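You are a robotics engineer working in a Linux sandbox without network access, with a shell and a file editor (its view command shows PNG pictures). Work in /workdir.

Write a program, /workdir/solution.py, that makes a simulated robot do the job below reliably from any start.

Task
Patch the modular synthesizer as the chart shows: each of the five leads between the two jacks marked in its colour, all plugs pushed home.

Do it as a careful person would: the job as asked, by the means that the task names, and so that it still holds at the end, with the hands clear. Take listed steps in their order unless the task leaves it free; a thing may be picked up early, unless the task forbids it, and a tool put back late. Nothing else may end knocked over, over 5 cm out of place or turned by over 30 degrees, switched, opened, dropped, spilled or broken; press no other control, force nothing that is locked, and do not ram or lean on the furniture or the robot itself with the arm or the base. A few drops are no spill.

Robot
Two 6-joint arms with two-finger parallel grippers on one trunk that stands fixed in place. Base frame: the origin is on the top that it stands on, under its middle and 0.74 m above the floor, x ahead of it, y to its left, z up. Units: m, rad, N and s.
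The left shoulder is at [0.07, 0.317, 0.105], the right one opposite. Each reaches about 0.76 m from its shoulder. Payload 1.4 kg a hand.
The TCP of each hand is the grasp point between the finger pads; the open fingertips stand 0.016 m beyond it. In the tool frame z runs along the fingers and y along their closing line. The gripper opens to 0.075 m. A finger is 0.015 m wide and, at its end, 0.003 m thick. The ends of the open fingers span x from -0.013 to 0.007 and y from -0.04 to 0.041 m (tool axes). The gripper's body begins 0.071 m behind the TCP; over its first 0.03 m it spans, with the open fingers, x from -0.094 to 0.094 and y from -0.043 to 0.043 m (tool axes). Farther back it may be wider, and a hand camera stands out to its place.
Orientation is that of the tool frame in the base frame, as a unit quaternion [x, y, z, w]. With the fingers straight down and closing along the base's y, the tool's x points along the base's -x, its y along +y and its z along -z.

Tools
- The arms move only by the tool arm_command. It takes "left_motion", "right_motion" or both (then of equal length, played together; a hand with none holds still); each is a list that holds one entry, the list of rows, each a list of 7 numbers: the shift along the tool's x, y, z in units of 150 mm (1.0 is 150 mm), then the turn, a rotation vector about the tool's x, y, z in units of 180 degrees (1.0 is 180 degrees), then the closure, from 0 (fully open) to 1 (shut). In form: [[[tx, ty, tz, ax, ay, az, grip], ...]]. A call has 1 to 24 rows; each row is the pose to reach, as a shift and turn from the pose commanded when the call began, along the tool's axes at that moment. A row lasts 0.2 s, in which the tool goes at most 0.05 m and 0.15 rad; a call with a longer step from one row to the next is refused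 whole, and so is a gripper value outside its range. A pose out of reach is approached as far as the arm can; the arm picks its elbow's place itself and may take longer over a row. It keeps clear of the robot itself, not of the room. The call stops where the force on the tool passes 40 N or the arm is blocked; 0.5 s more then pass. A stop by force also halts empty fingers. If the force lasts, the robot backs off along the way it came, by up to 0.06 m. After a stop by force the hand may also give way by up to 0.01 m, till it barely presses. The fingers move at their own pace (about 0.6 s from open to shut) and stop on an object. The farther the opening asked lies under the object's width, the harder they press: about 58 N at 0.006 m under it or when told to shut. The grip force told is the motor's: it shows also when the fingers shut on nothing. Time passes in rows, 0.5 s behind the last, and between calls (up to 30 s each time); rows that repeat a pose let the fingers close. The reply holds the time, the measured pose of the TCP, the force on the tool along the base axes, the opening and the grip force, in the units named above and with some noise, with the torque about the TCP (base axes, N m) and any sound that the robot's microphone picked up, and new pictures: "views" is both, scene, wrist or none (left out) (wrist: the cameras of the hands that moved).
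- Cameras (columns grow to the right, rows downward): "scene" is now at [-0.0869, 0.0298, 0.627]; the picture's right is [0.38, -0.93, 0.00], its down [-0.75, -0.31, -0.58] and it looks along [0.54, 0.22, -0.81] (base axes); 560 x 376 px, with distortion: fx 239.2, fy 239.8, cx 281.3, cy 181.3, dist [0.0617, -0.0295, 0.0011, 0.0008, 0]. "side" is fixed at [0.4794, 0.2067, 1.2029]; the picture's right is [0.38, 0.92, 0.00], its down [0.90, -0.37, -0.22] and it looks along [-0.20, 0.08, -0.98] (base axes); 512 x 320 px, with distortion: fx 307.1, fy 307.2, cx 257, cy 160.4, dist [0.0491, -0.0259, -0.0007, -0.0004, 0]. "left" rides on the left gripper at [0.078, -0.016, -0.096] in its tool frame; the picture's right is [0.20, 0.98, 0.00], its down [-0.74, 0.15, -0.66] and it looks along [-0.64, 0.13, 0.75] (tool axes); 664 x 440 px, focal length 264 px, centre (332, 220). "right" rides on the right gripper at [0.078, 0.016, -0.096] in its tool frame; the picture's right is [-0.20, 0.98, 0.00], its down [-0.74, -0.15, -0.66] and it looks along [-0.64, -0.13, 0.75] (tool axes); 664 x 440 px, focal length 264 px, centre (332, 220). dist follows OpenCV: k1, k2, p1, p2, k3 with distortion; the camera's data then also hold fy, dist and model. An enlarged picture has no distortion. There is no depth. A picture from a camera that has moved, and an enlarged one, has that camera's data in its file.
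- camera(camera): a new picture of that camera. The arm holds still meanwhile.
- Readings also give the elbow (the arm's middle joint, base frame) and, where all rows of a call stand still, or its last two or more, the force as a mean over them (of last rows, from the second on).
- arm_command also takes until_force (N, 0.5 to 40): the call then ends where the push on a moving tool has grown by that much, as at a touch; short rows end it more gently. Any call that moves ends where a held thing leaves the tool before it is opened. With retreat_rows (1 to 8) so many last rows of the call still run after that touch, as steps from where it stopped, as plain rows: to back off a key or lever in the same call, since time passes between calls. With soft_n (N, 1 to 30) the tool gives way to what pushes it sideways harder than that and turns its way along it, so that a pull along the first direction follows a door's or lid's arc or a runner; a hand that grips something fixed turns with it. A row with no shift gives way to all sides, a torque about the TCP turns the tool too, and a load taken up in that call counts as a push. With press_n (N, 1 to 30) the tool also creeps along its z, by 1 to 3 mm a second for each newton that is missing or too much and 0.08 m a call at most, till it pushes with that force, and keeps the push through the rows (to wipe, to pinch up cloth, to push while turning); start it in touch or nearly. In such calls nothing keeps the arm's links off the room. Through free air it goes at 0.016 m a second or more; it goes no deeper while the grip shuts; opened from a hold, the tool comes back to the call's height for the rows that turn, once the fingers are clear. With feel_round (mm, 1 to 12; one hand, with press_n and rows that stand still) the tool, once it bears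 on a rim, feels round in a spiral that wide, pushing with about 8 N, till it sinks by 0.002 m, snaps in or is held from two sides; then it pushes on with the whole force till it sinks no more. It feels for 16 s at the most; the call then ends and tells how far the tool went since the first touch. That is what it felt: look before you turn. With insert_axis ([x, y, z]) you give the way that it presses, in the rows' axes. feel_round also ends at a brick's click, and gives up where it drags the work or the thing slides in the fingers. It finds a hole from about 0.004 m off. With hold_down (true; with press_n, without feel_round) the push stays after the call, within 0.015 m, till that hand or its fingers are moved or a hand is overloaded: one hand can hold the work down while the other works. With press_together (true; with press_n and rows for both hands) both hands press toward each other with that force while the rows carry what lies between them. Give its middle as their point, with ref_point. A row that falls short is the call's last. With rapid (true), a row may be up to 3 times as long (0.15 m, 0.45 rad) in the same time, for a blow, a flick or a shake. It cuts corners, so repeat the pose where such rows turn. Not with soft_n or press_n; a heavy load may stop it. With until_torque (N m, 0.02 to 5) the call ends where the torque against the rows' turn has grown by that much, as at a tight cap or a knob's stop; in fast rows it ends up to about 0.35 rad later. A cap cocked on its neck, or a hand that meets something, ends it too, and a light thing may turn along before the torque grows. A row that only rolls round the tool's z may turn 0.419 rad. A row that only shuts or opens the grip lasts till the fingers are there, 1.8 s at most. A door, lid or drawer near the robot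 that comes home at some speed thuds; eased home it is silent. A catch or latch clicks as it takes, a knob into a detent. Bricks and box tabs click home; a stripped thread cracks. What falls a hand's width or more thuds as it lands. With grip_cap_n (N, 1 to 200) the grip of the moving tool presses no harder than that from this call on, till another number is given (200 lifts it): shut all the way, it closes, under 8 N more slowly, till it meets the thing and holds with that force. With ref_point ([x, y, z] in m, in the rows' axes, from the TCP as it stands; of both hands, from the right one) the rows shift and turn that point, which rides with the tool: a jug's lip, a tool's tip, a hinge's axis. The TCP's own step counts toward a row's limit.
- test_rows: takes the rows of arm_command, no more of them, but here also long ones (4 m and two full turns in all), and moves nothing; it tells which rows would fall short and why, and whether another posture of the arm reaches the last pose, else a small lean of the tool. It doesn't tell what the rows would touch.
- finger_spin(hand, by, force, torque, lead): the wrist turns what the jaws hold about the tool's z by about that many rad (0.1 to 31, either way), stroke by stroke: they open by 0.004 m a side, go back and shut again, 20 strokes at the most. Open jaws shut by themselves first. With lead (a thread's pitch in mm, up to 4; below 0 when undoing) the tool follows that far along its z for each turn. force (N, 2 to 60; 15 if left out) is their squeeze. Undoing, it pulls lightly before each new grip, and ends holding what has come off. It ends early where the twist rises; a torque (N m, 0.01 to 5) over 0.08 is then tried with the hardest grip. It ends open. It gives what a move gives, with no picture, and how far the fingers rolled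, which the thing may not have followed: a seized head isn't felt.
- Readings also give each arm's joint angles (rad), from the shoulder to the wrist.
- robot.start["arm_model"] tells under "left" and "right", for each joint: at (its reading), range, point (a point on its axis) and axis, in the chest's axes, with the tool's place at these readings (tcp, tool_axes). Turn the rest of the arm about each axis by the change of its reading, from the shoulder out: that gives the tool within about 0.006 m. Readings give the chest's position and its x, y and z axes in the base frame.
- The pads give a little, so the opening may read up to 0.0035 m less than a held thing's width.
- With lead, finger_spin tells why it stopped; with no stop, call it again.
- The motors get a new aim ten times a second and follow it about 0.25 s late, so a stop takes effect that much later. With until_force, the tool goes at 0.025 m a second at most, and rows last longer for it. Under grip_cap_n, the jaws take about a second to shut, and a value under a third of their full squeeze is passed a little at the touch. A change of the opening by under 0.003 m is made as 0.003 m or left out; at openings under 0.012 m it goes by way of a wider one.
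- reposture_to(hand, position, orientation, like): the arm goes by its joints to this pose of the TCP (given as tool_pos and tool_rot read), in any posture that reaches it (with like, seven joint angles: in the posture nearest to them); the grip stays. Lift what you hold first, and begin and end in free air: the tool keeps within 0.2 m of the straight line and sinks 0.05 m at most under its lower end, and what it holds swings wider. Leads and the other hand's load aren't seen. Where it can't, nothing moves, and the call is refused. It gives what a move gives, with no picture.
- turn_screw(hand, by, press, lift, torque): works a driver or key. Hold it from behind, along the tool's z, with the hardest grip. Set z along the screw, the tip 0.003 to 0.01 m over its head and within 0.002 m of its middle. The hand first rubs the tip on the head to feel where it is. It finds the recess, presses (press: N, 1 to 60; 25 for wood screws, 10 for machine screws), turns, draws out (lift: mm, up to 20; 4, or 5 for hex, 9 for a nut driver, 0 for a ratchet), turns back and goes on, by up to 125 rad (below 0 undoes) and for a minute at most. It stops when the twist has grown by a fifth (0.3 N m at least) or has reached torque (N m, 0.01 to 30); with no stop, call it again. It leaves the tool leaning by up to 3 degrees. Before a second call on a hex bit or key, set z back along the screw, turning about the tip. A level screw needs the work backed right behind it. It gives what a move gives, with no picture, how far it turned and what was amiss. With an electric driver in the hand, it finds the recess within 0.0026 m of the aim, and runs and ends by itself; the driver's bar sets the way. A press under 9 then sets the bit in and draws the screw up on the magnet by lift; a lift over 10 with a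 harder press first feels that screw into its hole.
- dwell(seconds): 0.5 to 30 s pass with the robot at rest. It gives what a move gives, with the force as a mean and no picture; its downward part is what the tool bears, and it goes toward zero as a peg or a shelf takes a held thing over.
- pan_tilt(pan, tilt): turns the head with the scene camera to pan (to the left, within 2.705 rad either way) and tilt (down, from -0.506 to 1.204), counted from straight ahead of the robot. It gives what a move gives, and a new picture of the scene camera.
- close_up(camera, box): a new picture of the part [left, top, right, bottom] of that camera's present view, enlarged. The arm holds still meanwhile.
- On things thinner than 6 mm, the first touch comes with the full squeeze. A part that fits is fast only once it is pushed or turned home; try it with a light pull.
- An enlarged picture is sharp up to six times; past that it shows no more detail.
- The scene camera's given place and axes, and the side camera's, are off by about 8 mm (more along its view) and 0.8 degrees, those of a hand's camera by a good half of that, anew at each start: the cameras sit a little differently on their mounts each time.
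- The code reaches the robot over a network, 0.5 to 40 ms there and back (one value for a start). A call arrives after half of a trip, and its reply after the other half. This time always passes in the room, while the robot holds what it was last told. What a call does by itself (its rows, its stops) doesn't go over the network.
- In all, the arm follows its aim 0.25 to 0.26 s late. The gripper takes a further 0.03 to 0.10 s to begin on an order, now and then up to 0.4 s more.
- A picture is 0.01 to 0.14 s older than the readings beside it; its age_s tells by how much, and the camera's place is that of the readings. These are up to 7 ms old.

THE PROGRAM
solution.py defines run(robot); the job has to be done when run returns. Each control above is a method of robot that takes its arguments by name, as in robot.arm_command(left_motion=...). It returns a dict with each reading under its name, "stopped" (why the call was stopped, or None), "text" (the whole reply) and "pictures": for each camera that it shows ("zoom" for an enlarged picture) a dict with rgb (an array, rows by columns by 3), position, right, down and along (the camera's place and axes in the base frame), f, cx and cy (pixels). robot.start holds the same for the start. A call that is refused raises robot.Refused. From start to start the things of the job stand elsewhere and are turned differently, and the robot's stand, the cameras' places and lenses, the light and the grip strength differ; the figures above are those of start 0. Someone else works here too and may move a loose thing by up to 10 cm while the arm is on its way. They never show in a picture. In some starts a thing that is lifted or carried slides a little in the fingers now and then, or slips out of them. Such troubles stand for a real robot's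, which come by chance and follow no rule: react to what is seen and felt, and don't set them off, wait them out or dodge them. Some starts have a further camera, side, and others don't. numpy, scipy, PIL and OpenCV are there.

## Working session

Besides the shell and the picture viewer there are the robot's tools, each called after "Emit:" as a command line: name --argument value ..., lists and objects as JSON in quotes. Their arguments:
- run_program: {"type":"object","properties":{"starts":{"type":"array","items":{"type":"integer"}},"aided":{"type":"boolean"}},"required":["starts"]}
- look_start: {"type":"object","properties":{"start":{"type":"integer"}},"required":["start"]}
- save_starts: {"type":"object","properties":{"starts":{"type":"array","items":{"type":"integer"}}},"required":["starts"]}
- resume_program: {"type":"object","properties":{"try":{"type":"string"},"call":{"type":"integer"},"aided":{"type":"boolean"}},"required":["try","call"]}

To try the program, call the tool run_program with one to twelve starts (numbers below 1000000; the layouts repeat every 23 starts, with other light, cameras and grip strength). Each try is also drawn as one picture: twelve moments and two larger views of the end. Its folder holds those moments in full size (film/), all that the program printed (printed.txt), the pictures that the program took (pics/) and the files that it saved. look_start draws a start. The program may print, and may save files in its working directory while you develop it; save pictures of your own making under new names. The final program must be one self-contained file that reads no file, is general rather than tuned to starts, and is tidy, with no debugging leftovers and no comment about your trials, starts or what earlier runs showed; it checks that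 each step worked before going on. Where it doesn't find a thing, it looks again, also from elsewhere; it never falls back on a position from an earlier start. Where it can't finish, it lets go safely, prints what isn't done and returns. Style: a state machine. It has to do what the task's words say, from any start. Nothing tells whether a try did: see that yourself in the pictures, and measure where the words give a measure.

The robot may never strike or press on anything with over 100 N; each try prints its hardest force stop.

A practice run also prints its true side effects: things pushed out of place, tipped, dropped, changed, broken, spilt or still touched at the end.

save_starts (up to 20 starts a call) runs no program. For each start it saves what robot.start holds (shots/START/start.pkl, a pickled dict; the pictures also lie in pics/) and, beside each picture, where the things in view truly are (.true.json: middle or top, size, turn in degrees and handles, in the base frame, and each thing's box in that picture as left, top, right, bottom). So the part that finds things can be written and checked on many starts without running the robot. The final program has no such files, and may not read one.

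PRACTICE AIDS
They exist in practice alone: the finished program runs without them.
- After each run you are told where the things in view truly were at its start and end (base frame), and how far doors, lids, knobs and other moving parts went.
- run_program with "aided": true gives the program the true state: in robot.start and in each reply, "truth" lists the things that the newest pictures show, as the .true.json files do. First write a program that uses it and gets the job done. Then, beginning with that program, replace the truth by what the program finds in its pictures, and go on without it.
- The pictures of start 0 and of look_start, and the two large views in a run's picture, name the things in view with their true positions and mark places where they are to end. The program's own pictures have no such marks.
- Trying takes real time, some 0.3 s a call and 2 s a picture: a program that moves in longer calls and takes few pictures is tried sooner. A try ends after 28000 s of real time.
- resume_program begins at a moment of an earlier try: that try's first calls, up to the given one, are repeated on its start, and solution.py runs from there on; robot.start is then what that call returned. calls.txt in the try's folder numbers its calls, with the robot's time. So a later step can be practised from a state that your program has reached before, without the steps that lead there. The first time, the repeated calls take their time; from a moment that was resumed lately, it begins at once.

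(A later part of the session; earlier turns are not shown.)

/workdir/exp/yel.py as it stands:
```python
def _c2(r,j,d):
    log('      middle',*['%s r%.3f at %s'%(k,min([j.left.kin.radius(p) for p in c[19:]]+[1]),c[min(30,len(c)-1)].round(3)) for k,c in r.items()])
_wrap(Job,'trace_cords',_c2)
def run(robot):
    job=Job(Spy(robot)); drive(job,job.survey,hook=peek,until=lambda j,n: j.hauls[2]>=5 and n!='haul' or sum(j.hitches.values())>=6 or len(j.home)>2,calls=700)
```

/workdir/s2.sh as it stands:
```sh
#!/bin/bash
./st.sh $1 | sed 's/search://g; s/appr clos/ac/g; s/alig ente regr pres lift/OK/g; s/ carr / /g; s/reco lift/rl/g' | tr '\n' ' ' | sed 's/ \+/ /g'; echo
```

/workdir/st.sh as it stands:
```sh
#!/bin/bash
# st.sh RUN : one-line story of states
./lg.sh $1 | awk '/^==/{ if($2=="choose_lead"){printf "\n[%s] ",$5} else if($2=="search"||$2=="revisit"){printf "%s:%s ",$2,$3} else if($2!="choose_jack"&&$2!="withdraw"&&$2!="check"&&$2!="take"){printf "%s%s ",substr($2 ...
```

Emit:
run_program --starts '[115,116,124,126,130,135,137,94,95,96,102,109]'

```text
start 115: the program ran to its end; ended at 222 s after 216 calls; force stops 0; side effects: ms yellow lead is still touched; picture: runs/055_start115/film.png
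truly, at the start (base frame, m): red patch lead middle [0.25, 0.752, 0.003]; red patch plug middle [0.289, 0.633, 0.007], turned -169.0 degrees; red patch plug middle [0.249, 0.627, 0.007], turned -169.0 degrees; yellow patch lead middle [0.272, -0.258, 0.003]; yellow patch plug middle [0.257, -0.134, 0.007], turned 0.0 degrees; yellow patch plug middle [0.297, -0.136, 0.007], turned -1.0 degrees; green patch lead middle [0.371, 0.716, 0.003]; green patch plug middle [0.412, 0.597, 0.007], turned -168.0 degrees; green patch plug middle [0.373, 0.591, 0.007], turned -168.0 degrees; blue patch lead middle [0.383, -0.141, 0.003]; blue patch plug middle [0.339, -0.024, 0.007], turned 14.0 degrees; blue patch plug middle [0.378, -0.016, 0.007], turned 15.0 degrees; purple patch lead middle [0.5, -0.245, 0.003]; purple patch plug middle [0.421, -0.148, 0.007], turned -152.0 degrees; purple patch plug middle [0.455, -0.129, 0.007], turned 29.0 degrees; modular synthesizer middle [0.23, 0.317, 0.04], turned -92.0 degrees
truly, at the end (base frame, m): red patch lead middle [0.25, 0.752, 0.003]; red patch plug middle [0.289, 0.633, 0.007], turned -169.0 degrees; red patch plug middle [0.249, 0.627, 0.007], turned -169.0 degrees; yellow patch lead middle [0.14, 0.339, 0.171]; yellow patch plug middle [0.204, 0.318, 0.074], turned -54.0 degrees; yellow patch plug middle [0.162, 0.381, 0.074], turned -168.0 degrees; green patch lead middle [0.371, 0.716, 0.003]; green patch plug middle [0.412, 0.597, 0.007], turned -168.0 degrees; green patch plug middle [0.373, 0.591, 0.007], turned -168.0 degrees; blue patch lead middle [0.383, -0.141, 0.003]; blue patch plug middle [0.34, -0.024, 0.007], turned 9.0 degrees; blue patch plug middle [0.378, -0.016, 0.007], turned 12.0 degrees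; purple patch lead middle [0.5, -0.245, 0.003]; purple patch plug middle [0.421, -0.148, 0.007], turned -151.0 degrees; purple patch plug middle [0.455, -0.129, 0.007], turned 29.0 degrees; patch chart middle [0.428, 0.297, 0.144], turned -88.0 degrees
seated 2 home 2 hitches 0

start 116: the program ran to its end; ended at 462 s after 468 calls; force stops 0; side effects: ms yellow lead is still touched; picture: runs/055_start116/film.png
truly, at the start (base frame, m): red patch lead middle [0.346, 0.647, 0.003]; red patch plug middle [0.417, 0.544, 0.007], turned -153.0 degrees; red patch plug middle [0.381, 0.527, 0.007], turned -153.0 degrees; yellow patch lead middle [0.288, -0.19, 0.003]; yellow patch plug middle [0.27, -0.066, 0.007], turned 1.0 degrees; yellow patch plug middle [0.31, -0.067, 0.007], turned 1.0 degrees; green patch lead middle [0.438, 0.762, 0.003]; green patch plug middle [0.441, 0.637, 0.007], turned 174.0 degrees; green patch plug middle [0.401, 0.643, 0.007], turned 174.0 degrees; blue patch lead middle [0.391, -0.151, 0.003]; blue patch plug middle [0.419, -0.029, 0.007], turned -20.0 degrees; blue patch plug middle [0.456, -0.044, 0.007], turned -20.0 degrees; purple patch lead middle [0.504, -0.278, 0.002]; purple patch plug middle [0.425, -0.182, 0.007], turned -170.0 degrees; purple patch plug middle [0.459, -0.162, 0.007], turned 29.0 degrees; modular synthesizer middle [0.24, 0.276, 0.04], turned -95.0 degrees
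truly, at the end (base frame, m): red patch lead middle [0.346, 0.647, 0.003]; red patch plug middle [0.417, 0.544, 0.007], turned -153.0 degrees; red patch plug middle [0.381, 0.527, 0.007], turned -153.0 degrees; yellow patch lead middle [0.162, 0.32, 0.155]; yellow patch plug middle [0.214, 0.279, 0.074], turned -86.0 degrees; yellow patch plug middle [0.176, 0.344, 0.074], turned 179.0 degrees; green patch lead middle [0.438, 0.762, 0.003]; green patch plug middle [0.441, 0.637, 0.007], turned 174.0 degrees; green patch plug middle [0.401, 0.643, 0.007], turned 174.0 degrees; blue patch lead middle [0.391, -0.151, 0.003]; blue patch plug middle [0.419, -0.029, 0.007], turned -20.0 degrees; blue patch plug middle [0.456, -0.044, 0.007], turned -20.0 degrees; purple patch lead middle [0.504, -0.278, 0.002]; purple patch plug middle [0.425, -0.182, 0.007], turned -170.0 degrees; purple patch plug middle [0.459, -0.162, 0.007], turned 29.0 degrees; patch chart middle [0.434, 0.25, 0.144], turned -90.0 degrees
seated 2 home 2 hitches 0

start 124: the program ran to its end; ended at 393 s after 376 calls; force stops 0; side effects: none; picture: runs/055_start124/film.png
truly, at the start (base frame, m): red patch lead middle [0.242, 0.728, 0.003]; red patch plug middle [0.285, 0.611, 0.007], turned -167.0 degrees; red patch plug middle [0.246, 0.603, 0.007], turned -167.0 degrees; yellow patch lead middle [0.3, -0.201, 0.003]; yellow patch plug middle [0.267, -0.08, 0.007], turned 8.0 degrees; yellow patch plug middle [0.307, -0.076, 0.007], turned 8.0 degrees; green patch lead middle [0.416, 0.731, 0.003]; green patch plug middle [0.379, 0.611, 0.007], turned 155.0 degrees; green patch plug middle [0.343, 0.629, 0.007], turned 156.0 degrees; blue patch lead middle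 [0.364, -0.245, 0.003]; blue patch plug middle [0.346, -0.122, 0.007], turned 1.0 degrees; blue patch plug middle [0.386, -0.122, 0.007], turned 1.0 degrees; purple patch lead middle [0.425, -0.289, 0.003]; purple patch plug middle [0.432, -0.164, 0.007], turned -10.0 degrees; purple patch plug middle [0.471, -0.173, 0.007], turned -11.0 degrees; modular synthesizer middle [0.236, 0.28, 0.04], turned -86.0 degrees
truly, at the end (base frame, m): red patch lead middle [0.242, 0.728, 0.003]; red patch plug middle [0.285, 0.611, 0.007], turned -167.0 degrees; red patch plug middle [0.246, 0.603, 0.007], turned -167.0 degrees; yellow patch lead middle [0.166, 0.278, 0.144]; yellow patch plug middle [0.21, 0.279, 0.074], turned -79.0 degrees; yellow patch plug middle [0.162, 0.338, 0.074], turned -102.0 degrees; green patch lead middle [0.416, 0.731, 0.003]; green patch plug middle [0.379, 0.611, 0.007], turned 155.0 degrees; green patch plug middle [0.343, 0.629, 0.007], turned 156.0 degrees; blue patch lead middle [0.364, -0.245, 0.003]; blue patch plug middle [0.346, -0.122, 0.007], turned 1.0 degrees; blue patch plug middle [0.386, -0.122, 0.007], turned 1.0 degrees; purple patch lead middle [0.425, -0.289, 0.003]; purple patch plug middle [0.432, -0.164, 0.007], turned -10.0 degrees; purple patch plug middle [0.471, -0.173, 0.007], turned -11.0 degrees; patch chart middle [0.433, 0.284, 0.144], turned -90.0 degrees
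seated 2 home 2 hitches 0

start 126: the program ran to its end; ended at 223 s after 210 calls; force stops 0; side effects: none; picture: runs/055_start126/film.png
truly, at the start (base frame, m): red patch lead middle [0.306, 0.738, 0.003]; red patch plug middle [0.274, 0.617, 0.007], turned 158.0 degrees; red patch plug middle [0.237, 0.633, 0.007], turned 158.0 degrees; yellow patch lead middle [0.201, -0.226, 0.003]; yellow patch plug middle [0.249, -0.111, 0.007], turned -30.0 degrees; yellow patch plug middle [0.283, -0.132, 0.007], turned -30.0 degrees; green patch lead middle [0.381, 0.671, 0.003]; green patch plug middle [0.458, 0.573, 0.007], turned -149.0 degrees; green patch plug middle [0.423, 0.554, 0.007], turned -149.0 degrees; blue patch lead middle [0.365, -0.149, 0.003]; blue patch plug middle [0.397, -0.028, 0.007], turned -22.0 degrees; blue patch plug middle [0.434, -0.044, 0.007], turned -22.0 degrees; purple patch lead middle [0.412, -0.298, 0.003]; purple patch plug middle [0.419, -0.174, 0.007], turned -11.0 degrees; purple patch plug middle [0.458, -0.182, 0.007], turned -11.0 degrees; modular synthesizer middle [0.237, 0.276, 0.04], turned -84.0 degrees
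truly, at the end (base frame, m): red patch lead middle [0.306, 0.738, 0.003]; red patch plug middle [0.274, 0.617, 0.007], turned 158.0 degrees; red patch plug middle [0.237, 0.633, 0.007], turned 158.0 degrees; yellow patch lead middle [0.153, 0.269, 0.168]; yellow patch plug middle [0.211, 0.274, 0.074], turned -77.0 degrees; yellow patch plug middle [0.162, 0.331, 0.074], turned -107.0 degrees; green patch lead middle [0.381, 0.671, 0.003]; green patch plug middle [0.458, 0.573, 0.007], turned -149.0 degrees; green patch plug middle [0.423, 0.554, 0.007], turned -149.0 degrees; blue patch lead middle [0.367, -0.149, 0.003]; blue patch plug middle [0.402, -0.029, 0.007], turned -22.0 degrees; blue patch plug middle [0.434, -0.044, 0.007], turned -24.0 degrees; purple patch lead middle [0.412, -0.298, 0.003]; purple patch plug middle [0.419, -0.174, 0.007], turned -11.0 degrees; purple patch plug middle [0.458, -0.182, 0.007], turned -11.0 degrees; patch chart middle [0.434, 0.25, 0.144], turned -90.0 degrees
seated 2 home 2 hitches 0

start 130: the program ran to its end; ended at 534 s after 508 calls; force stops 0; side effects: none; picture: runs/055_start130/film.png
truly, at the start (base frame, m): red patch lead middle [0.327, 0.78, 0.003]; red patch plug middle [0.263, 0.672, 0.007], turned 142.0 degrees; red patch plug middle [0.232, 0.697, 0.007], turned 143.0 degrees; yellow patch lead middle [0.363, -0.154, 0.003]; yellow patch plug middle [0.356, -0.043, 0.007], turned 14.0 degrees; yellow patch plug middle [0.395, -0.033, 0.007], turned 16.0 degrees; green patch lead middle [0.377, 0.638, 0.003]; green patch plug middle [0.46, 0.544, 0.007], turned -146.0 degrees; green patch plug middle [0.426, 0.523, 0.007], turned -146.0 degrees; blue patch lead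 middle [0.227, -0.183, 0.003]; blue patch plug middle [0.255, -0.062, 0.007], turned -20.0 degrees; blue patch plug middle [0.292, -0.077, 0.007], turned -20.0 degrees; purple patch lead middle [0.37, -0.249, 0.003]; purple patch plug middle [0.417, -0.133, 0.007], turned -29.0 degrees; purple patch plug middle [0.451, -0.153, 0.007], turned -29.0 degrees; modular synthesizer middle [0.251, 0.273, 0.04], turned -89.0 degrees
truly, at the end (base frame, m): red patch lead middle [0.327, 0.78, 0.003]; red patch plug middle [0.263, 0.672, 0.007], turned 142.0 degrees; red patch plug middle [0.232, 0.697, 0.007], turned 143.0 degrees; yellow patch lead middle [0.177, 0.281, 0.103]; yellow patch plug middle [0.219, 0.345, 0.073], turned 106.0 degrees; yellow patch plug middle [0.225, 0.272, 0.074], turned -130.0 degrees; green patch lead middle [0.377, 0.638, 0.003]; green patch plug middle [0.46, 0.544, 0.007], turned -146.0 degrees; green patch plug middle [0.426, 0.523, 0.007], turned -146.0 degrees; blue patch lead middle [0.222, -0.178, 0.003]; blue patch plug middle [0.255, -0.062, 0.007], turned -22.0 degrees; blue patch plug middle [0.27, -0.062, 0.007], turned 161.0 degrees; purple patch lead middle [0.37, -0.249, 0.003]; purple patch plug middle [0.417, -0.133, 0.007], turned -31.0 degrees; purple patch plug middle [0.451, -0.153, 0.007], turned -29.0 degrees; patch chart middle [0.434, 0.25, 0.144], turned -90.0 degrees
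seated 2 home 2 hitches 1

start 135: the program ran to its end; ended at 240 s after 222 calls; force stops 0; side effects: none; picture: runs/055_start135/film.png
truly, at the start (base frame, m): red patch lead middle [0.27, 0.766, 0.003]; red patch plug middle [0.282, 0.641, 0.007], turned 178.0 degrees; red patch plug middle [0.242, 0.643, 0.007], turned 179.0 degrees; yellow patch lead middle [0.309, -0.251, 0.004]; yellow patch plug middle [0.25, -0.14, 0.007], turned 22.0 degrees; yellow patch plug middle [0.279, -0.131, 0.007], turned 15.0 degrees; green patch lead middle [0.457, 0.687, 0.003]; green patch plug middle [0.453, 0.562, 0.007], turned 171.0 degrees; green patch plug middle [0.414, 0.569, 0.007], turned 171.0 degrees; blue patch lead middle [0.35, -0.258, 0.004]; blue patch plug middle [0.347, -0.137, 0.007], turned 1.0 degrees; blue patch plug middle [0.386, -0.136, 0.007], turned 162.0 degrees; purple patch lead middle [0.486, -0.146, 0.003]; purple patch plug middle [0.432, -0.033, 0.007], turned 18.0 degrees; purple patch plug middle [0.471, -0.022, 0.007], turned 18.0 degrees; modular synthesizer middle [0.229, 0.221, 0.04], turned -86.0 degrees
truly, at the end (base frame, m): red patch lead middle [0.27, 0.766, 0.003]; red patch plug middle [0.282, 0.641, 0.007], turned 178.0 degrees; red patch plug middle [0.242, 0.643, 0.007], turned 179.0 degrees; yellow patch lead middle [0.198, 0.288, 0.107]; yellow patch plug middle [0.155, 0.278, 0.074], turned -164.0 degrees; yellow patch plug middle [0.203, 0.22, 0.074], turned -51.0 degrees; green patch lead middle [0.457, 0.687, 0.003]; green patch plug middle [0.453, 0.562, 0.007], turned 171.0 degrees; green patch plug middle [0.414, 0.569, 0.007], turned 171.0 degrees; blue patch lead middle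 [0.211, -0.078, 0.003]; blue patch plug middle [0.284, 0.036, 0.007], turned -55.0 degrees; blue patch plug middle [0.354, -0.112, 0.007], turned -94.0 degrees; purple patch lead middle [0.486, -0.146, 0.003]; purple patch plug middle [0.432, -0.033, 0.007], turned 18.0 degrees; purple patch plug middle [0.471, -0.022, 0.007], turned 18.0 degrees; patch chart middle [0.428, 0.269, 0.144], turned -90.0 degrees
seated 2 home 2 hitches 0

start 137: the program ran to its end; ended at 497 s after 470 calls; force stops 0; side effects: none; picture: runs/055_start137/film.png
truly, at the start (base frame, m): red patch lead middle [0.234, 0.796, 0.003]; red patch plug middle [0.294, 0.685, 0.007], turned -159.0 degrees; red patch plug middle [0.256, 0.672, 0.007], turned -159.0 degrees; yellow patch lead middle [0.301, -0.231, 0.003]; yellow patch plug middle [0.248, -0.117, 0.007], turned 17.0 degrees; yellow patch plug middle [0.287, -0.107, 0.007], turned 17.0 degrees; green patch lead middle [0.372, 0.692, 0.003]; green patch plug middle [0.36, 0.568, 0.007], turned 167.0 degrees; green patch plug middle [0.321, 0.578, 0.007], turned 167.0 degrees; blue patch lead middle [0.374, -0.292, 0.003]; blue patch plug middle [0.333, -0.174, 0.007], turned 12.0 degrees; blue patch plug middle [0.373, -0.168, 0.007], turned 12.0 degrees; purple patch lead middle [0.412, -0.148, 0.003]; purple patch plug middle [0.38, -0.028, 0.007], turned 8.0 degrees; purple patch plug middle [0.419, -0.024, 0.007], turned 7.0 degrees; modular synthesizer middle [0.247, 0.206, 0.04], turned -91.0 degrees
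truly, at the end (base frame, m): red patch lead middle [0.234, 0.796, 0.003]; red patch plug middle [0.294, 0.685, 0.007], turned -159.0 degrees; red patch plug middle [0.256, 0.672, 0.007], turned -159.0 degrees; yellow patch lead middle [0.196, 0.253, 0.153]; yellow patch plug middle [0.221, 0.207, 0.074], turned -83.0 degrees; yellow patch plug middle [0.178, 0.27, 0.074], turned 143.0 degrees; green patch lead middle [0.372, 0.692, 0.003]; green patch plug middle [0.36, 0.568, 0.007], turned 167.0 degrees; green patch plug middle [0.321, 0.578, 0.007], turned 167.0 degrees; blue patch lead middle [0.374, -0.292, 0.003]; blue patch plug middle [0.333, -0.174, 0.007], turned 12.0 degrees; blue patch plug middle [0.373, -0.168, 0.007], turned 12.0 degrees; purple patch lead middle [0.412, -0.148, 0.003]; purple patch plug middle [0.38, -0.028, 0.007], turned 5.0 degrees; purple patch plug middle [0.419, -0.024, 0.007], turned 7.0 degrees; patch chart middle [0.434, 0.25, 0.144], turned -90.0 degrees
seated 2 home 2 hitches 0

start 94: the program ran to its end; ended at 296 s after 272 calls; force stops 0; side effects: none; picture: runs/055_start94/film.png
truly, at the start (base frame, m): red patch lead middle [0.288, 0.696, 0.003]; red patch plug middle [0.3, 0.571, 0.007], turned 178.0 degrees; red patch plug middle [0.26, 0.574, 0.007], turned 178.0 degrees; yellow patch lead middle [0.201, -0.286, 0.003]; yellow patch plug middle [0.252, -0.172, 0.007], turned -31.0 degrees; yellow patch plug middle [0.286, -0.194, 0.007], turned -32.0 degrees; green patch lead middle [0.481, 0.741, 0.003]; green patch plug middle [0.455, 0.617, 0.007], turned 152.0 degrees; green patch plug middle [0.421, 0.637, 0.007], turned 151.0 degrees; blue patch lead middle [0.34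, -0.217, 0.003]; blue patch plug middle [0.324, -0.094, 0.007], turned 0.0 degrees; blue patch plug middle [0.364, -0.095, 0.007], turned 0.0 degrees; purple patch lead middle [0.469, -0.289, 0.003]; purple patch plug middle [0.416, -0.175, 0.007], turned 18.0 degrees; purple patch plug middle [0.455, -0.165, 0.007], turned 17.0 degrees; modular synthesizer middle [0.239, 0.204, 0.04], turned -91.0 degrees
truly, at the end (base frame, m): red patch lead middle [0.288, 0.696, 0.003]; red patch plug middle [0.3, 0.571, 0.007], turned 178.0 degrees; red patch plug middle [0.26, 0.574, 0.007], turned 178.0 degrees; yellow patch lead middle [0.176, 0.246, 0.113]; yellow patch plug middle [0.213, 0.205, 0.074], turned -115.0 degrees; yellow patch plug middle [0.17, 0.267, 0.074], turned 19.0 degrees; green patch lead middle [0.481, 0.741, 0.003]; green patch plug middle [0.455, 0.617, 0.007], turned 152.0 degrees; green patch plug middle [0.421, 0.637, 0.007], turned 151.0 degrees; blue patch lead middle [0.34, -0.217, 0.003]; blue patch plug middle [0.324, -0.094, 0.007], turned 0.0 degrees; blue patch plug middle [0.364, -0.095, 0.007], turned 0.0 degrees; purple patch lead middle [0.469, -0.289, 0.003]; purple patch plug middle [0.416, -0.175, 0.007], turned 18.0 degrees; purple patch plug middle [0.455, -0.165, 0.007], turned 17.0 degrees; patch chart middle [0.426, 0.25, 0.144], turned -90.0 degrees
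seated 2 home 2 hitches 0

start 95: the program ran to its end; ended at 394 s after 348 calls; force stops 0; side effects: ms yellow lead is still touched; picture: runs/055_start95/film.png
truly, at the start (base frame, m): red patch lead middle [0.313, 0.777, 0.003]; red patch plug middle [0.297, 0.653, 0.007], turned 165.0 degrees; red patch plug middle [0.259, 0.664, 0.007], turned 166.0 degrees; yellow patch lead middle [0.342, -0.123, 0.009]; yellow patch plug middle [0.36, -0.037, 0.007], turned 22.0 degrees; yellow patch plug middle [0.397, -0.023, 0.007], turned 22.0 degrees; green patch lead middle [0.476, 0.693, 0.003]; green patch plug middle [0.459, 0.57, 0.007], turned 164.0 degrees; green patch plug middle [0.42, 0.581, 0.007], turned 165.0 degrees; blue patch lead middle [0.317, -0.282, 0.003]; blue patch plug middle [0.285, -0.162, 0.007], turned 96.0 degrees; blue patch plug middle [0.325, -0.157, 0.007], turned 8.0 degrees; purple patch lead middle [0.401, -0.285, 0.003]; purple patch plug middle [0.363, -0.166, 0.007], turned 4.0 degrees; purple patch plug middle [0.403, -0.16, 0.007], turned 11.0 degrees; modular synthesizer middle [0.249, 0.208, 0.04], turned -88.0 degrees
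truly, at the end (base frame, m): red patch lead middle [0.313, 0.777, 0.003]; red patch plug middle [0.297, 0.653, 0.007], turned 165.0 degrees; yellow patch lead middle [0.142, 0.235, 0.124]; yellow patch plug middle [0.177, 0.268, 0.076], turned -10.0 degrees; yellow patch plug middle [0.223, 0.207, 0.074], turned -55.0 degrees; green patch lead middle [0.476, 0.693, 0.003]; green patch plug middle [0.459, 0.57, 0.007], turned 164.0 degrees; green patch plug middle [0.42, 0.581, 0.007], turned 165.0 degrees; blue patch lead middle [0.317, -0.282, 0.003]; blue patch plug middle [0.284, -0.162, 0.007], turned 7.0 degrees; blue patch plug middle [0.325, -0.157, 0.007], turned 6.0 degrees; purple patch lead middle [0.401, -0.285, 0.003]; purple patch plug middle [0.363, -0.166, 0.007], turned 4.0 degrees; purple patch plug middle [0.403, -0.16, 0.007], turned 11.0 degrees; patch chart middle [0.437, 0.252, 0.144], turned -89.0 degrees; modular synthesizer middle [0.249, 0.208, 0.04], turned -88.0 degrees
seated 2 home 2 hitches 0

start 96: the program ran to its end; ended at 309 s after 276 calls; force stops 0; side effects: none; picture: runs/055_start96/film.png
truly, at the start (base frame, m): red patch lead middle [0.388, 0.661, 0.003]; red patch plug middle [0.421, 0.54, 0.007], turned -172.0 degrees; red patch plug middle [0.381, 0.536, 0.007], turned -171.0 degrees; yellow patch lead middle [0.313, -0.246, 0.004]; yellow patch plug middle [0.24, -0.145, 0.007], turned 35.0 degrees; yellow patch plug middle [0.275, -0.127, 0.007], turned -164.0 degrees; green patch lead middle [0.233, 0.697, 0.003]; green patch plug middle [0.313, 0.6, 0.007], turned -148.0 degrees; green patch plug middle [0.278, 0.58, 0.007], turned -148.0 degrees; blue patch lead middle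 [0.355, -0.262, 0.004]; blue patch plug middle [0.327, -0.141, 0.007], turned -87.0 degrees; blue patch plug middle [0.369, -0.137, 0.007], turned 6.0 degrees; purple patch lead middle [0.424, -0.179, 0.003]; purple patch plug middle [0.407, -0.055, 0.007], turned 1.0 degrees; purple patch plug middle [0.447, -0.056, 0.007], turned 0.0 degrees; modular synthesizer middle [0.239, 0.231, 0.04], turned -87.0 degrees
truly, at the end (base frame, m): red patch lead middle [0.388, 0.661, 0.003]; red patch plug middle [0.421, 0.54, 0.007], turned -172.0 degrees; red patch plug middle [0.381, 0.536, 0.007], turned -171.0 degrees; yellow patch lead middle [0.164, 0.219, 0.109]; yellow patch plug middle [0.165, 0.289, 0.074], turned 172.0 degrees; yellow patch plug middle [0.213, 0.23, 0.074], turned -77.0 degrees; green patch lead middle [0.233, 0.697, 0.003]; green patch plug middle [0.313, 0.6, 0.007], turned -148.0 degrees; green patch plug middle [0.278, 0.58, 0.007], turned -148.0 degrees; blue patch lead middle [0.168, 0.134, 0.082]; blue patch plug middle [0.165, 0.014, 0.027], turned 13.0 degrees; blue patch plug middle [0.07, 0.084, 0.009], turned 8.0 degrees; purple patch lead middle [0.424, -0.179, 0.003]; purple patch plug middle [0.407, -0.055, 0.007], turned 179.0 degrees; purple patch plug middle [0.447, -0.056, 0.007], turned 0.0 degrees; patch chart middle [0.434, 0.25, 0.144], turned -90.0 degrees
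seated 2 home 2 hitches 0

start 102: the program ran to its end; ended at 424 s after 424 calls; force stops 0; side effects: none; picture: runs/055_start102/film.png
truly, at the start (base frame, m): red patch lead middle [0.301, 0.762, 0.003]; red patch plug middle [0.286, 0.637, 0.007], turned 167.0 degrees; red patch plug middle [0.248, 0.649, 0.007], turned 164.0 degrees; yellow patch lead middle [0.308, -0.192, 0.003]; yellow patch plug middle [0.25, -0.082, 0.007], turned 20.0 degrees; yellow patch plug middle [0.288, -0.069, 0.007], turned 21.0 degrees; green patch lead middle [0.376, 0.8, 0.003]; green patch plug middle [0.397, 0.678, 0.007], turned -177.0 degrees; green patch plug middle [0.357, 0.676, 0.007], turned -177.0 degrees; blue patch lead middle [0.371, -0.299, 0.003]; blue patch plug middle [0.347, -0.174, 0.007], turned -88.0 degrees; blue patch plug middle [0.386, -0.177, 0.007], turned 2.0 degrees; purple patch lead middle [0.473, -0.269, 0.005]; purple patch plug middle [0.444, -0.149, 0.007], turned -166.0 degrees; purple patch plug middle [0.485, -0.151, 0.008], turned -102.0 degrees; maple block middle [0.66, -0.04, 0.135], turned 90.0 degrees
truly, at the end (base frame, m): red patch lead middle [0.301, 0.762, 0.003]; red patch plug middle [0.286, 0.637, 0.007], turned 167.0 degrees; red patch plug middle [0.248, 0.649, 0.007], turned 164.0 degrees; yellow patch lead middle [0.165, 0.248, 0.157]; yellow patch plug middle [0.205, 0.232, 0.074], turned -84.0 degrees; yellow patch plug middle [0.157, 0.291, 0.074], turned -65.0 degrees; green patch lead middle [0.376, 0.8, 0.003]; green patch plug middle [0.397, 0.678, 0.007], turned -177.0 degrees; green patch plug middle [0.357, 0.676, 0.007], turned -177.0 degrees; blue patch lead middle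 [0.371, -0.299, 0.003]; blue patch plug middle [0.347, -0.174, 0.007], turned 5.0 degrees; blue patch plug middle [0.386, -0.177, 0.007], turned 1.0 degrees; purple patch lead middle [0.473, -0.269, 0.005]; purple patch plug middle [0.444, -0.149, 0.007], turned -166.0 degrees; purple patch plug middle [0.485, -0.151, 0.008], turned -102.0 degrees; patch chart middle [0.433, 0.262, 0.144], turned -90.0 degrees
seated 2 home 2 hitches 0

start 109: the program ran to its end; ended at 361 s after 369 calls; force stops 0; side effects: none; picture: runs/055_start109/film.png
truly, at the start (base frame, m): red patch lead middle [0.308, 0.838, 0.004]; red patch plug middle [0.286, 0.714, 0.007], turned -13.0 degrees; red patch plug middle [0.248, 0.729, 0.007], turned -19.0 degrees; yellow patch lead middle [0.283, -0.188, 0.003]; yellow patch plug middle [0.238, -0.071, 0.007], turned 14.0 degrees; yellow patch plug middle [0.277, -0.063, 0.007], turned 13.0 degrees; green patch lead middle [0.375, 0.83, 0.01]; green patch plug middle [0.428, 0.722, 0.007], turned -150.0 degrees; green patch plug middle [0.386, 0.706, 0.007], turned -178.0 degrees; blue patch lead middle [0.413, -0.103, 0.003]; blue patch plug middle [0.377, 0.005, 0.007], turned 27.0 degrees; blue patch plug middle [0.413, 0.023, 0.007], turned 27.0 degrees; purple patch lead middle [0.486, -0.211, 0.003]; purple patch plug middle [0.429, -0.1, 0.007], turned 107.0 degrees; purple patch plug middle [0.467, -0.087, 0.007], turned 20.0 degrees; modular synthesizer middle [0.233, 0.325, 0.04], turned -95.0 degrees
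truly, at the end (base frame, m): red patch lead middle [0.308, 0.838, 0.004]; red patch plug middle [0.286, 0.714, 0.007], turned -13.0 degrees; red patch plug middle [0.248, 0.729, 0.007], turned -19.0 degrees; yellow patch lead middle [0.169, 0.382, 0.134]; yellow patch plug middle [0.208, 0.327, 0.074], turned -56.0 degrees; yellow patch plug middle [0.17, 0.393, 0.074], turned -170.0 degrees; green patch lead middle [0.375, 0.83, 0.01]; green patch plug middle [0.428, 0.722, 0.007], turned -150.0 degrees; green patch plug middle [0.386, 0.706, 0.007], turned -178.0 degrees; blue patch lead middle [0.413, -0.103, 0.003]; blue patch plug middle [0.377, 0.005, 0.007], turned 27.0 degrees; blue patch plug middle [0.413, 0.023, 0.007], turned 27.0 degrees; purple patch lead middle [0.486, -0.211, 0.003]; purple patch plug middle [0.429, -0.1, 0.007], turned 107.0 degrees; purple patch plug middle [0.467, -0.087, 0.007], turned 20.0 degrees; patch chart middle [0.434, 0.3, 0.144], turned -90.0 degrees
seated 2 home 2 hitches 0
```

```bash
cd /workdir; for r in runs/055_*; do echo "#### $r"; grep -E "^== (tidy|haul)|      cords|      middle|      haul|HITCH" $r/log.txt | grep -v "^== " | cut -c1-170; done
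```

```text
#### runs/055_start102
      cords y(1, 2) n27 r0.095 y(2, 1) n30 r0.060
      middle (1, 2) r0.060 at [0.076 0.242 0.183] (2, 1) r0.059 at [0.07  0.241 0.162]
      haul (array([0.168, 0.23 , 0.149]), array([-0.99,  0.08,  0.09]), array([14., 14.]), array([ 0.41, -0.03, -0.91]), 175, 12, array([0.229, 0.254, 0.147]), 175)
      cords y(1, 2) n34 r0.081 y(2, 1) n34 r0.082
      middle (1, 2) r0.079 at [0.103 0.226 0.126] (2, 1) r0.082 at [0.097 0.226 0.132]
      haul (array([0.198, 0.238, 0.153]), array([-0.96,  0.  , -0.28]), array([14., 14.]), array([ 0.41, -0.  , -0.91]), 179, 10, array([0.229, 0.254, 0.147]), 179)
      cords y(1, 2) n34 r0.088 y(2, 1) n34 r0.092
      middle (1, 2) r0.088 at [0.114 0.221 0.119] (2, 1) r0.092 at [0.108 0.219 0.124]
      haul (array([0.154, 0.233, 0.124]), array([-0.84, -0.26, -0.47]), array([14., 14.]), array([ 0.02, -0.14, -0.99]), -170, 15, array([0.259, 0.279, 0.181]), -170)
      cords y(1, 2) n34 r0.096 y(2, 1) n34 r0.113
      middle (1, 2) r0.093 at [0.156 0.221 0.143] (2, 1) r0.113 at [0.146 0.215 0.145]
      haul None
#### runs/055_start109
      cords y(1, 2) n26 r0.127 y(2, 1) n26 r0.048
      middle (1, 2) r0.050 at [0.074 0.348 0.165] (2, 1) r0.048 at [0.086 0.341 0.128]
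      haul (array([0.178, 0.322, 0.143]), array([-0.99,  0.14,  0.01]), array([14., 14.]), array([ 0.4 , -0.06, -0.91]), 171, 11, array([0.224, 0.336, 0.14 ]), 171)
      cords y(1, 2) n34 r0.066 y(2, 1) n31 r0.065
      middle (1, 2) r0.066 at [0.11  0.348 0.083] (2, 1) r0.065 at [0.101 0.351 0.083]
      haul (array([0.116, 0.398, 0.139]), array([-0.81, -0.38, -0.44]), array([14., 14.]), array([ 0.27,  0.33, -0.9 ]), -150, 14, array([0.207, 0.414, 0.161]), -150)
      cords y(1, 2) n34 r0.111 y(2, 1) n34 r0.110
      middle (1, 2) r0.111 at [0.122 0.394 0.113] (2, 1) r0.110 at [0.119 0.401 0.117]
      haul None
#### runs/055_start115
      cords y(1, 2) n34 r0.128 y(2, 1) n28 r0.070
      middle (1, 2) r0.030 at [0.077 0.325 0.189] (2, 1) r0.031 at [0.079 0.324 0.184]
      haul None
#### runs/055_start116
      cords y(1, 2) n26 r0.112 y(2, 1) n22 r0.059
      middle (1, 2) r0.034 at [0.081 0.327 0.164] (2, 1) r0.059 at [0.118 0.315 0.127]
      haul (array([0.18 , 0.283, 0.14 ]), array([-0.91,  0.41,  0.03]), array([14., 14.]), array([ 0.37, -0.17, -0.91]), 155, 11, array([0.228, 0.288, 0.14 ]), 155)
      cords y(1, 2) n34 r0.025 y(2, 1) n27 r0.076
      middle (1, 2) r0.023 at [0.087 0.296 0.154] (2, 1) r0.048 at [0.103 0.278 0.163]
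      haul (array([0.158, 0.334, 0.169]), array([-0.48, -0.49,  0.72]), array([14., 14.]), array([ 0.6 ,  0.23, -0.77]), -158, 15, array([0.198, 0.356, 0.147]), -158)
      cords y(1, 2) n25 r0.118 y(2, 1) n31 r0.044
      middle (1, 2) r0.068 at [0.121 0.331 0.195] (2, 1) r0.038 at [0.095 0.318 0.179]
      haul (array([0.183, 0.353, 0.141]), array([-0.82, -0.36,  0.44]), array([14., 14.]), array([ 0.13,  0.06, -0.99]), -156, 6, array([0.192, 0.352, 0.14 ]), -156)
      cords y(1, 2) n22 r0.116 y(2, 1) n28 r0.074
      middle (1, 2) r0.077 at [0.13  0.333 0.192] (2, 1) r0.039 at [0.099 0.301 0.178]
      haul (array([0.159, 0.34 , 0.172]), array([-0.65, -0.13,  0.75]), array([14., 14.]), array([ 0.61,  0.22, -0.77]), -160, 16, array([0.212, 0.364, 0.161]), -160)
      cords y(1, 2) n34 r0.043 y(2, 1) n28 r0.070
      middle (1, 2) r0.039 at [0.099 0.313 0.163] (2, 1) r0.039 at [0.099 0.3   0.177]
      haul (array([0.173, 0.296, 0.14 ]), array([-0.96,  0.29,  0.05]), array([14., 14.]), array([ 0.39, -0.12, -0.91]), 163, 13, array([0.241, 0.294, 0.153]), 163)
#### runs/055_start124
      cords y(1, 2) n34 r0.097 y(2, 1) n34 r0.051
      middle (1, 2) r0.052 at [0.083 0.249 0.178] (2, 1) r0.051 at [0.085 0.249 0.182]
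      haul (array([0.184, 0.267, 0.146]), array([-0.96, -0.2 ,  0.18]), array([14., 14.]), array([ 0.27,  0.06, -0.96]), -168, 9, array([0.227, 0.291, 0.14 ]), -168)
      cords y(1, 2) n34 r0.067 y(2, 1) n34 r0.067
      middle (1, 2) r0.067 at [0.099 0.243 0.136] (2, 1) r0.067 at [0.098 0.241 0.144]
      haul (array([0.178, 0.274, 0.139]), array([-0.94, -0.08, -0.32]), array([14., 14.]), array([ 0.41,  0.03, -0.91]), -175, 12, array([0.237, 0.301, 0.154]), -175)
      cords y(1, 2) n34 r0.098 y(2, 1) n34 r0.098
      middle (1, 2) r0.093 at [0.132 0.233 0.129] (2, 1) r0.098 at [0.129 0.23  0.136]
      haul None
#### runs/055_start126
      cords y(1, 2) n34 r0.095 y(2, 1) n34 r0.100
      middle (1, 2) r0.074 at [0.106 0.234 0.213] (2, 1) r0.073 at [0.113 0.233 0.216]
      haul None
#### runs/055_start130
HITCH the plug has slipped
      cords y(1, 2) n34 r0.077 y(2, 1) n34 r0.078
      middle (1, 2) r0.095 at [0.212 0.269 0.128] (2, 1) r0.078 at [0.18  0.331 0.129]
      haul (array([0.18 , 0.329, 0.134]), array([ 0.27,  0.34, -0.9 ]), array([14., 14.]), array([ 0.32,  0.28, -0.9 ]), -160, 17, array([0.303, 0.331, 0.209]), -160)
      cords y(1, 2) n34 r0.092 y(2, 1) n34 r0.088
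      middle (1, 2) r0.092 at [0.16  0.29  0.092] (2, 1) r0.088 at [0.176 0.353 0.075]
      haul (array([0.172, 0.284, 0.104]), array([-0.65,  0.34, -0.68]), array([14., 14.]), array([ 0.51,  0.27, -0.82]), 174, 23, array([0.248, 0.386, 0.2  ]), 173)
      cords y(1, 2) n29 r0.125 y(2, 1) n34 r0.093
      middle (1, 2) r0.164 at [0.221 0.272 0.067] (2, 1) r0.093 at [0.165 0.329 0.077]
      haul None
#### runs/055_start135
      cords y(1, 2) n34 r0.082 y(2, 1) n34 r0.155
      middle (1, 2) r0.141 at [0.227 0.335 0.074] (2, 1) r0.155 at [0.232 0.337 0.086]
      haul None
#### runs/055_start137
      cords y(1, 2) n34 r0.053 y(2, 1) n24 r0.090
      middle (1, 2) r0.053 at [0.101 0.259 0.062] (2, 1) r0.090 at [0.124 0.238 0.092]
      haul (array([0.134, 0.234, 0.097]), array([-0.89,  0.13, -0.44]), array([14., 14.]), array([ 0.,  0., -1.]), 171, 16, array([0.275, 0.243, 0.181]), 171)
      cords y(1, 2) n34 r0.054 y(2, 1) n34 r0.059
      middle (1, 2) r0.054 at [0.101 0.259 0.061] (2, 1) r0.059 at [0.121 0.268 0.054]
      haul (array([0.172, 0.226, 0.098]), array([-0.22,  0.64, -0.74]), array([14., 14.]), array([ 0.09, -0.26, -0.96]), 109, 13, array([0.257, 0.232, 0.161]), 109)
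      cords y(1, 2) n34 r0.083 y(2, 1) n34 r0.091
      middle (1, 2) r0.086 at [0.168 0.267 0.086] (2, 1) r0.091 at [0.16  0.277 0.083]
      haul (array([0.193, 0.245, 0.139]), array([-0.34,  0.42, -0.84]), array([14., 14.]), array([ 0.17, -0.21, -0.96]), 128, 10, array([0.263, 0.236, 0.167]), 128)
      cords y(1, 2) n34 r0.086 y(2, 1) n34 r0.102
      middle (1, 2) r0.090 at [0.178 0.257 0.092] (2, 1) r0.102 at [0.171 0.265 0.089]
      haul (array([0.189, 0.247, 0.104]), array([-0.48,  0.33, -0.81]), array([14., 14.]), array([ 0.,  0., -1.]), 137, 13, array([0.288, 0.252, 0.194]), 137)
      cords y(1, 2) n34 r0.123 y(2, 1) n34 r0.128
      middle (1, 2) r0.177 at [0.226 0.197 0.151] (2, 1) r0.128 at [0.195 0.251 0.139]
      haul None
#### runs/055_start94
      cords y(1, 2) n34 r0.081 y(2, 1) n34 r0.083
      middle (1, 2) r0.081 at [0.116 0.236 0.07 ] (2, 1) r0.083 at [0.112 0.234 0.08 ]
      haul (array([0.184, 0.236, 0.099]), array([-0.41,  0.74, -0.53]), array([14., 14.]), array([ 0.,  0., -1.]), 119, 9, array([0.238, 0.221, 0.147]), 119)
      cords y(1, 2) n34 r0.097 y(2, 1) n34 r0.108
      middle (1, 2) r0.097 at [0.154 0.223 0.072] (2, 1) r0.108 at [0.148 0.222 0.075]
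      haul None
#### runs/055_start95
      cords y(2, 1) n55 r0.190
      middle (2, 1) r0.248 at [0.179 0.058 0.104]
      haul (array([0.236, 0.039, 0.074]), array([ 0.51, -0.83, -0.21]), array([14., 14.]), array([ 0.,  0., -1.]), 125, 11, array([ 0.222, -0.002,  0.166]), 125)
      cords y(1, 2) n34 r0.040 y(2, 1) n34 r0.102
      middle (1, 2) r0.040 at [0.091 0.276 0.15 ] (2, 1) r0.102 at [0.182 0.263 0.094]
      haul (array([0.158, 0.255, 0.134]), array([0.91, 0.42, 0.06]), array([14., 14.]), array([ 0.48, -0.03, -0.88]), -144, 16, array([0.275, 0.242, 0.181]), -144)
      cords y(1, 2) n34 r0.103 y(2, 1) n34 r0.102
      middle (1, 2) r0.148 at [0.221 0.205 0.106] (2, 1) r0.102 at [0.179 0.264 0.109]
      haul None
#### runs/055_start96
      cords y(1, 2) n34 r0.093 y(2, 1) n34 r0.120
      middle (1, 2) r0.102 at [0.123 0.181 0.104] (2, 1) r0.120 at [0.122 0.184 0.103]
      haul None
```

```bash
cd /workdir && ./s2.sh 055_start130; ./s2.sh 055_start95; awk '/^== haul/{f=1} /^== lift/{f=0} f' runs/055_start130/log.txt | grep -v "route\|pic call\|panel" | cut -c1-150 | tail -42
```

```text
surv [4] yellow ac turn23 turn47 lay_47 ac turn67 <<the plug has slipped>> rl [86] insp [94] yellow appr yellow appr ac turn122 turn144 lay_144 ac ac turn178 turn204 take211 OK [241] yellow ac turn257 turn279 take297 OK [326] tidy haul lift [393] tidy haul lift [470] tidy 
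surv [6] yellow ac turn26 turn44 take51 OK [82] yellow ac ac appr ac appr fetc haul lift [163] yellow ac turn176 turn198 take212 OK [243] tidy haul lift [311] tidy 
    l T t421.8 p [0.231 0.331 0.211] z [ 0.28  0.06 -0.96] f-159 err [-1.8  1.3 -0.6] F [ 1.2 -0.5  1.1] o 0.004 6.3
    l T t422.5 p [0.246 0.329 0.21 ] z [ 0.26  0.05 -0.96] f-160 err [-1.4 -1.  -1.7] F [-0.6  0.  -2.4] o 0.004 6.6
    l T t423.2 p [0.26  0.33  0.212] z [ 0.25  0.05 -0.97] f-160 err [-1.6 -0.1  0.2] F [ 0.   1.6 -0.8] o 0.004 6.3
    l T t423.9 p [0.273 0.33  0.211] z [ 0.24  0.04 -0.97] f-160 err [-1.5 -0.7 -0.4] F [-2.5  0.8 -2.9] o 0.004 6.0
    l T t424.7 p [0.288 0.331 0.21 ] z [ 0.22  0.04 -0.98] f-160 err [-0.7  0.3 -0.6] F [-1.7  0.5 -0.1] o 0.004 6.6
    l T t425.4 p [0.302 0.331 0.207] z [ 0.2   0.03 -0.98] f-160 err [-0.9  0.  -0.9] F [-1.2  0.4 -2.1] o 0.004 6.5
    l  t426.3 p [0.302 0.331 0.207] z [ 0.2   0.03 -0.98] f-160 err [-1.   0.3 -0.9] F [-0.4  0.4 -0.9] o 0.024 0.1
== haul yellow call 432 t461
    l T t468.1 p [0.194 0.183 0.246] z [ 0.55 -0.13 -0.83] f-132 err [-0.7 -0.9  1. ] F [1.6 0.2 2.4] o 0.033 0.1
    l T t469.2 p [0.166 0.198 0.238] z [ 0.62 -0.19 -0.76] f-141 err [ 0.2 -1.3  2.5] F [2.6 0.8 2. ] o 0.033 0.0
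    l T t470.0 p [0.16  0.204 0.233] z [ 0.64 -0.22 -0.74] f-143 err [ 0.6 -1.2  1.7] F [1.7 1.4 1.6] o 0.033 0.1
    l T t470.7 p [0.156 0.208 0.23 ] z [ 0.66 -0.25 -0.71] f-145 err [ 1.7 -2.4  3.3] F [2.  1.1 1.9] o 0.033 0.1
    l T t471.4 p [0.151 0.214 0.224] z [ 0.68 -0.28 -0.68] f-148 err [ 1.  -2.3  3.1] F [ 0.5 -0.3  1.8] o 0.033 0.1
    l T t472.3 p [0.148 0.22  0.218] z [ 0.7  -0.31 -0.65] f-149 err [ 1.  -1.3  1.8] F [ 0.3  1.7 -2.4] o 0.033 0.1
    l T t473.2 p [0.147 0.232 0.209] z [ 0.71 -0.31 -0.63] f-151 err [ 1.4  5.  -1.2] F [ 0.2 -0.6  3.2] o 0.033 0.1
    l T t473.9 p [0.144 0.228 0.189] z [ 0.68 -0.29 -0.67] f-155 err [-0.1 -1.9  3.7] F [-0.3  0.7  0.5] o 0.033 0.1
    l T t474.7 p [0.144 0.235 0.166] z [ 0.66 -0.22 -0.72] f-161 err [ 1.5 -1.2  4.6] F [ 0.5  1.7 -2.1] o 0.033 0.0
    l  t477.4 p [0.148 0.286 0.116] z [ 0.45  0.31 -0.83] f177 err [1.  0.5 2.8] F [ 0.  -1.1  0. ] o 0.033 0.1
    l  t478.1 p [0.147 0.285 0.115] z [ 0.43  0.3  -0.85] f176 err [-0.5  0.9  0.1] F [ 0.   1.  -2.3] o 0.033 0.0
    l  t479.2 p [0.157 0.29  0.098] z [ 0.43  0.3  -0.85] f176 err [ 0.3 -0.1  1.9] F [-1.1 -2.2  0.8] o 0.033 0.1
    l  t480.6 p [0.158 0.29  0.098] z [ 0.43  0.29 -0.85] f176 err [ 0.4 -0.2  1.9] F [-0.1 -0.8  0.9] o 0.003 52.3
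    l  t481.8 p [0.157 0.29  0.098] z [ 0.43  0.29 -0.85] f176 err [-0.1 -0.3  2.1] F [-0.4 -0.4  0.7] o 0.004 6.0
    l T t482.6 p [0.152 0.286 0.105] z [ 0.52  0.27 -0.81] f174 err [ 0.5 -1.2  0.4] F [-0.3 -1.2 -2. ] o 0.004 6.1
    l T t483.4 p [0.152 0.288 0.109] z [ 0.46  0.28 -0.84] f174 err [0.9 0.3 1.2] F [-0.8 -0.8 -1.5] o 0.004 6.3
    l T t484.1 p [0.152 0.288 0.112] z [ 0.41  0.28 -0.87] f174 err [1.3 0.9 0.8] F [ 0.3  0.4 -1.5] o 0.004 6.2
    l T t484.8 p [0.151 0.288 0.116] z [ 0.36  0.28 -0.89] f174 err [1.  0.7 0.7] F [-2.1 -0.5 -1.7] o 0.004 6.0
    l T t485.5 p [0.151 0.286 0.119] z [ 0.3   0.27 -0.92] f174 err [0.9 0.2 0.8] F [-0.4 -0.8 -0.9] o 0.004 5.7
    l T t486.2 p [0.151 0.285 0.123] z [ 0.25  0.25 -0.93] f174 err [ 0.7 -0.2  1.4] F [-2.2 -1.4 -4. ] o 0.004 5.7
    l T t486.9 p [0.151 0.286 0.125] z [ 0.21  0.23 -0.95] f174 err [-0.7  0.7  0.8] F [-1.1 -0.1 -2. ] o 0.004 5.4
    l T t487.7 p [0.152 0.286 0.128] z [ 0.15  0.21 -0.97] f174 err [-1.2  1.1  0.4] F [-2.6 -0.6 -2.8] o 0.004 5.9
    l T t488.4 p [0.153 0.285 0.131] z [ 0.11  0.18 -0.98] f175 err [-1.9  1.3  0.7] F [-0.6 -0.9 -1.2] o 0.004 5.6
    l T t489.1 p [0.155 0.285 0.132] z [ 0.06  0.14 -0.99] f174 err [-3.   1.1 -0.5] F [-1.1 -0.9 -0.8] o 0.004 6.0
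    l T t489.9 p [0.157 0.285 0.136] z [ 0.03  0.1  -0.99] f174 err [-3.9  1.4  0.4] F [-1.9 -0.8 -2.6] o 0.004 5.8
    l T t490.6 p [0.16  0.285 0.138] z [ 0.    0.05 -1.  ] f174 err [-5.4  1.   0.4] F [-1.6 -0.4 -1.8] o 0.004 5.8
    l T t491.3 p [0.163 0.286 0.141] z [-0.02  0.   -1.  ] f174 err [-6.4  1.3  1.1] F [-2.6 -1.9 -3.1] o 0.004 5.6
    l T t492.1 p [0.175 0.292 0.157] z [ 0.08 -0.   -1.  ] f174 err [-4.6  0.2  1.1] F [ 1.8 -0.4  0.9] o 0.004 5.9
    l T t492.8 p [0.184 0.298 0.171] z [ 0.19 -0.01 -0.98] f174 err [-3.5 -1.9 -2.3] F [-0.3 -1.7 -5.5] o 0.004 6.4
    l T t493.6 p [0.191 0.302 0.186] z [ 0.28 -0.03 -0.96] f174 err [-2.2 -6.8 -5.8] F [ 0.8 -1.2 -6.9] o 0.004 6.4
    l T t494.4 p [0.193 0.303 0.198] z [ 0.35 -0.06 -0.94] f174 err [ -2.8 -15.2 -13.6] F [  4.3  -2.9 -11.4] o 0.004 6.5
    l T t495.7 p [0.179 0.293 0.16 ] z [ 0.11 -0.   -0.99] f174 err [-0.5  1.3  4.4] F [-0.4  1.5  2.2] o 0.004 6.2
      settle
    l  t497.3 p [0.177 0.294 0.16 ] z [ 0.1  0.  -1. ] f174 err [-2.   1.1  0. ] F [-0.5  0.7 -0.3] o 0.024 0.1
```

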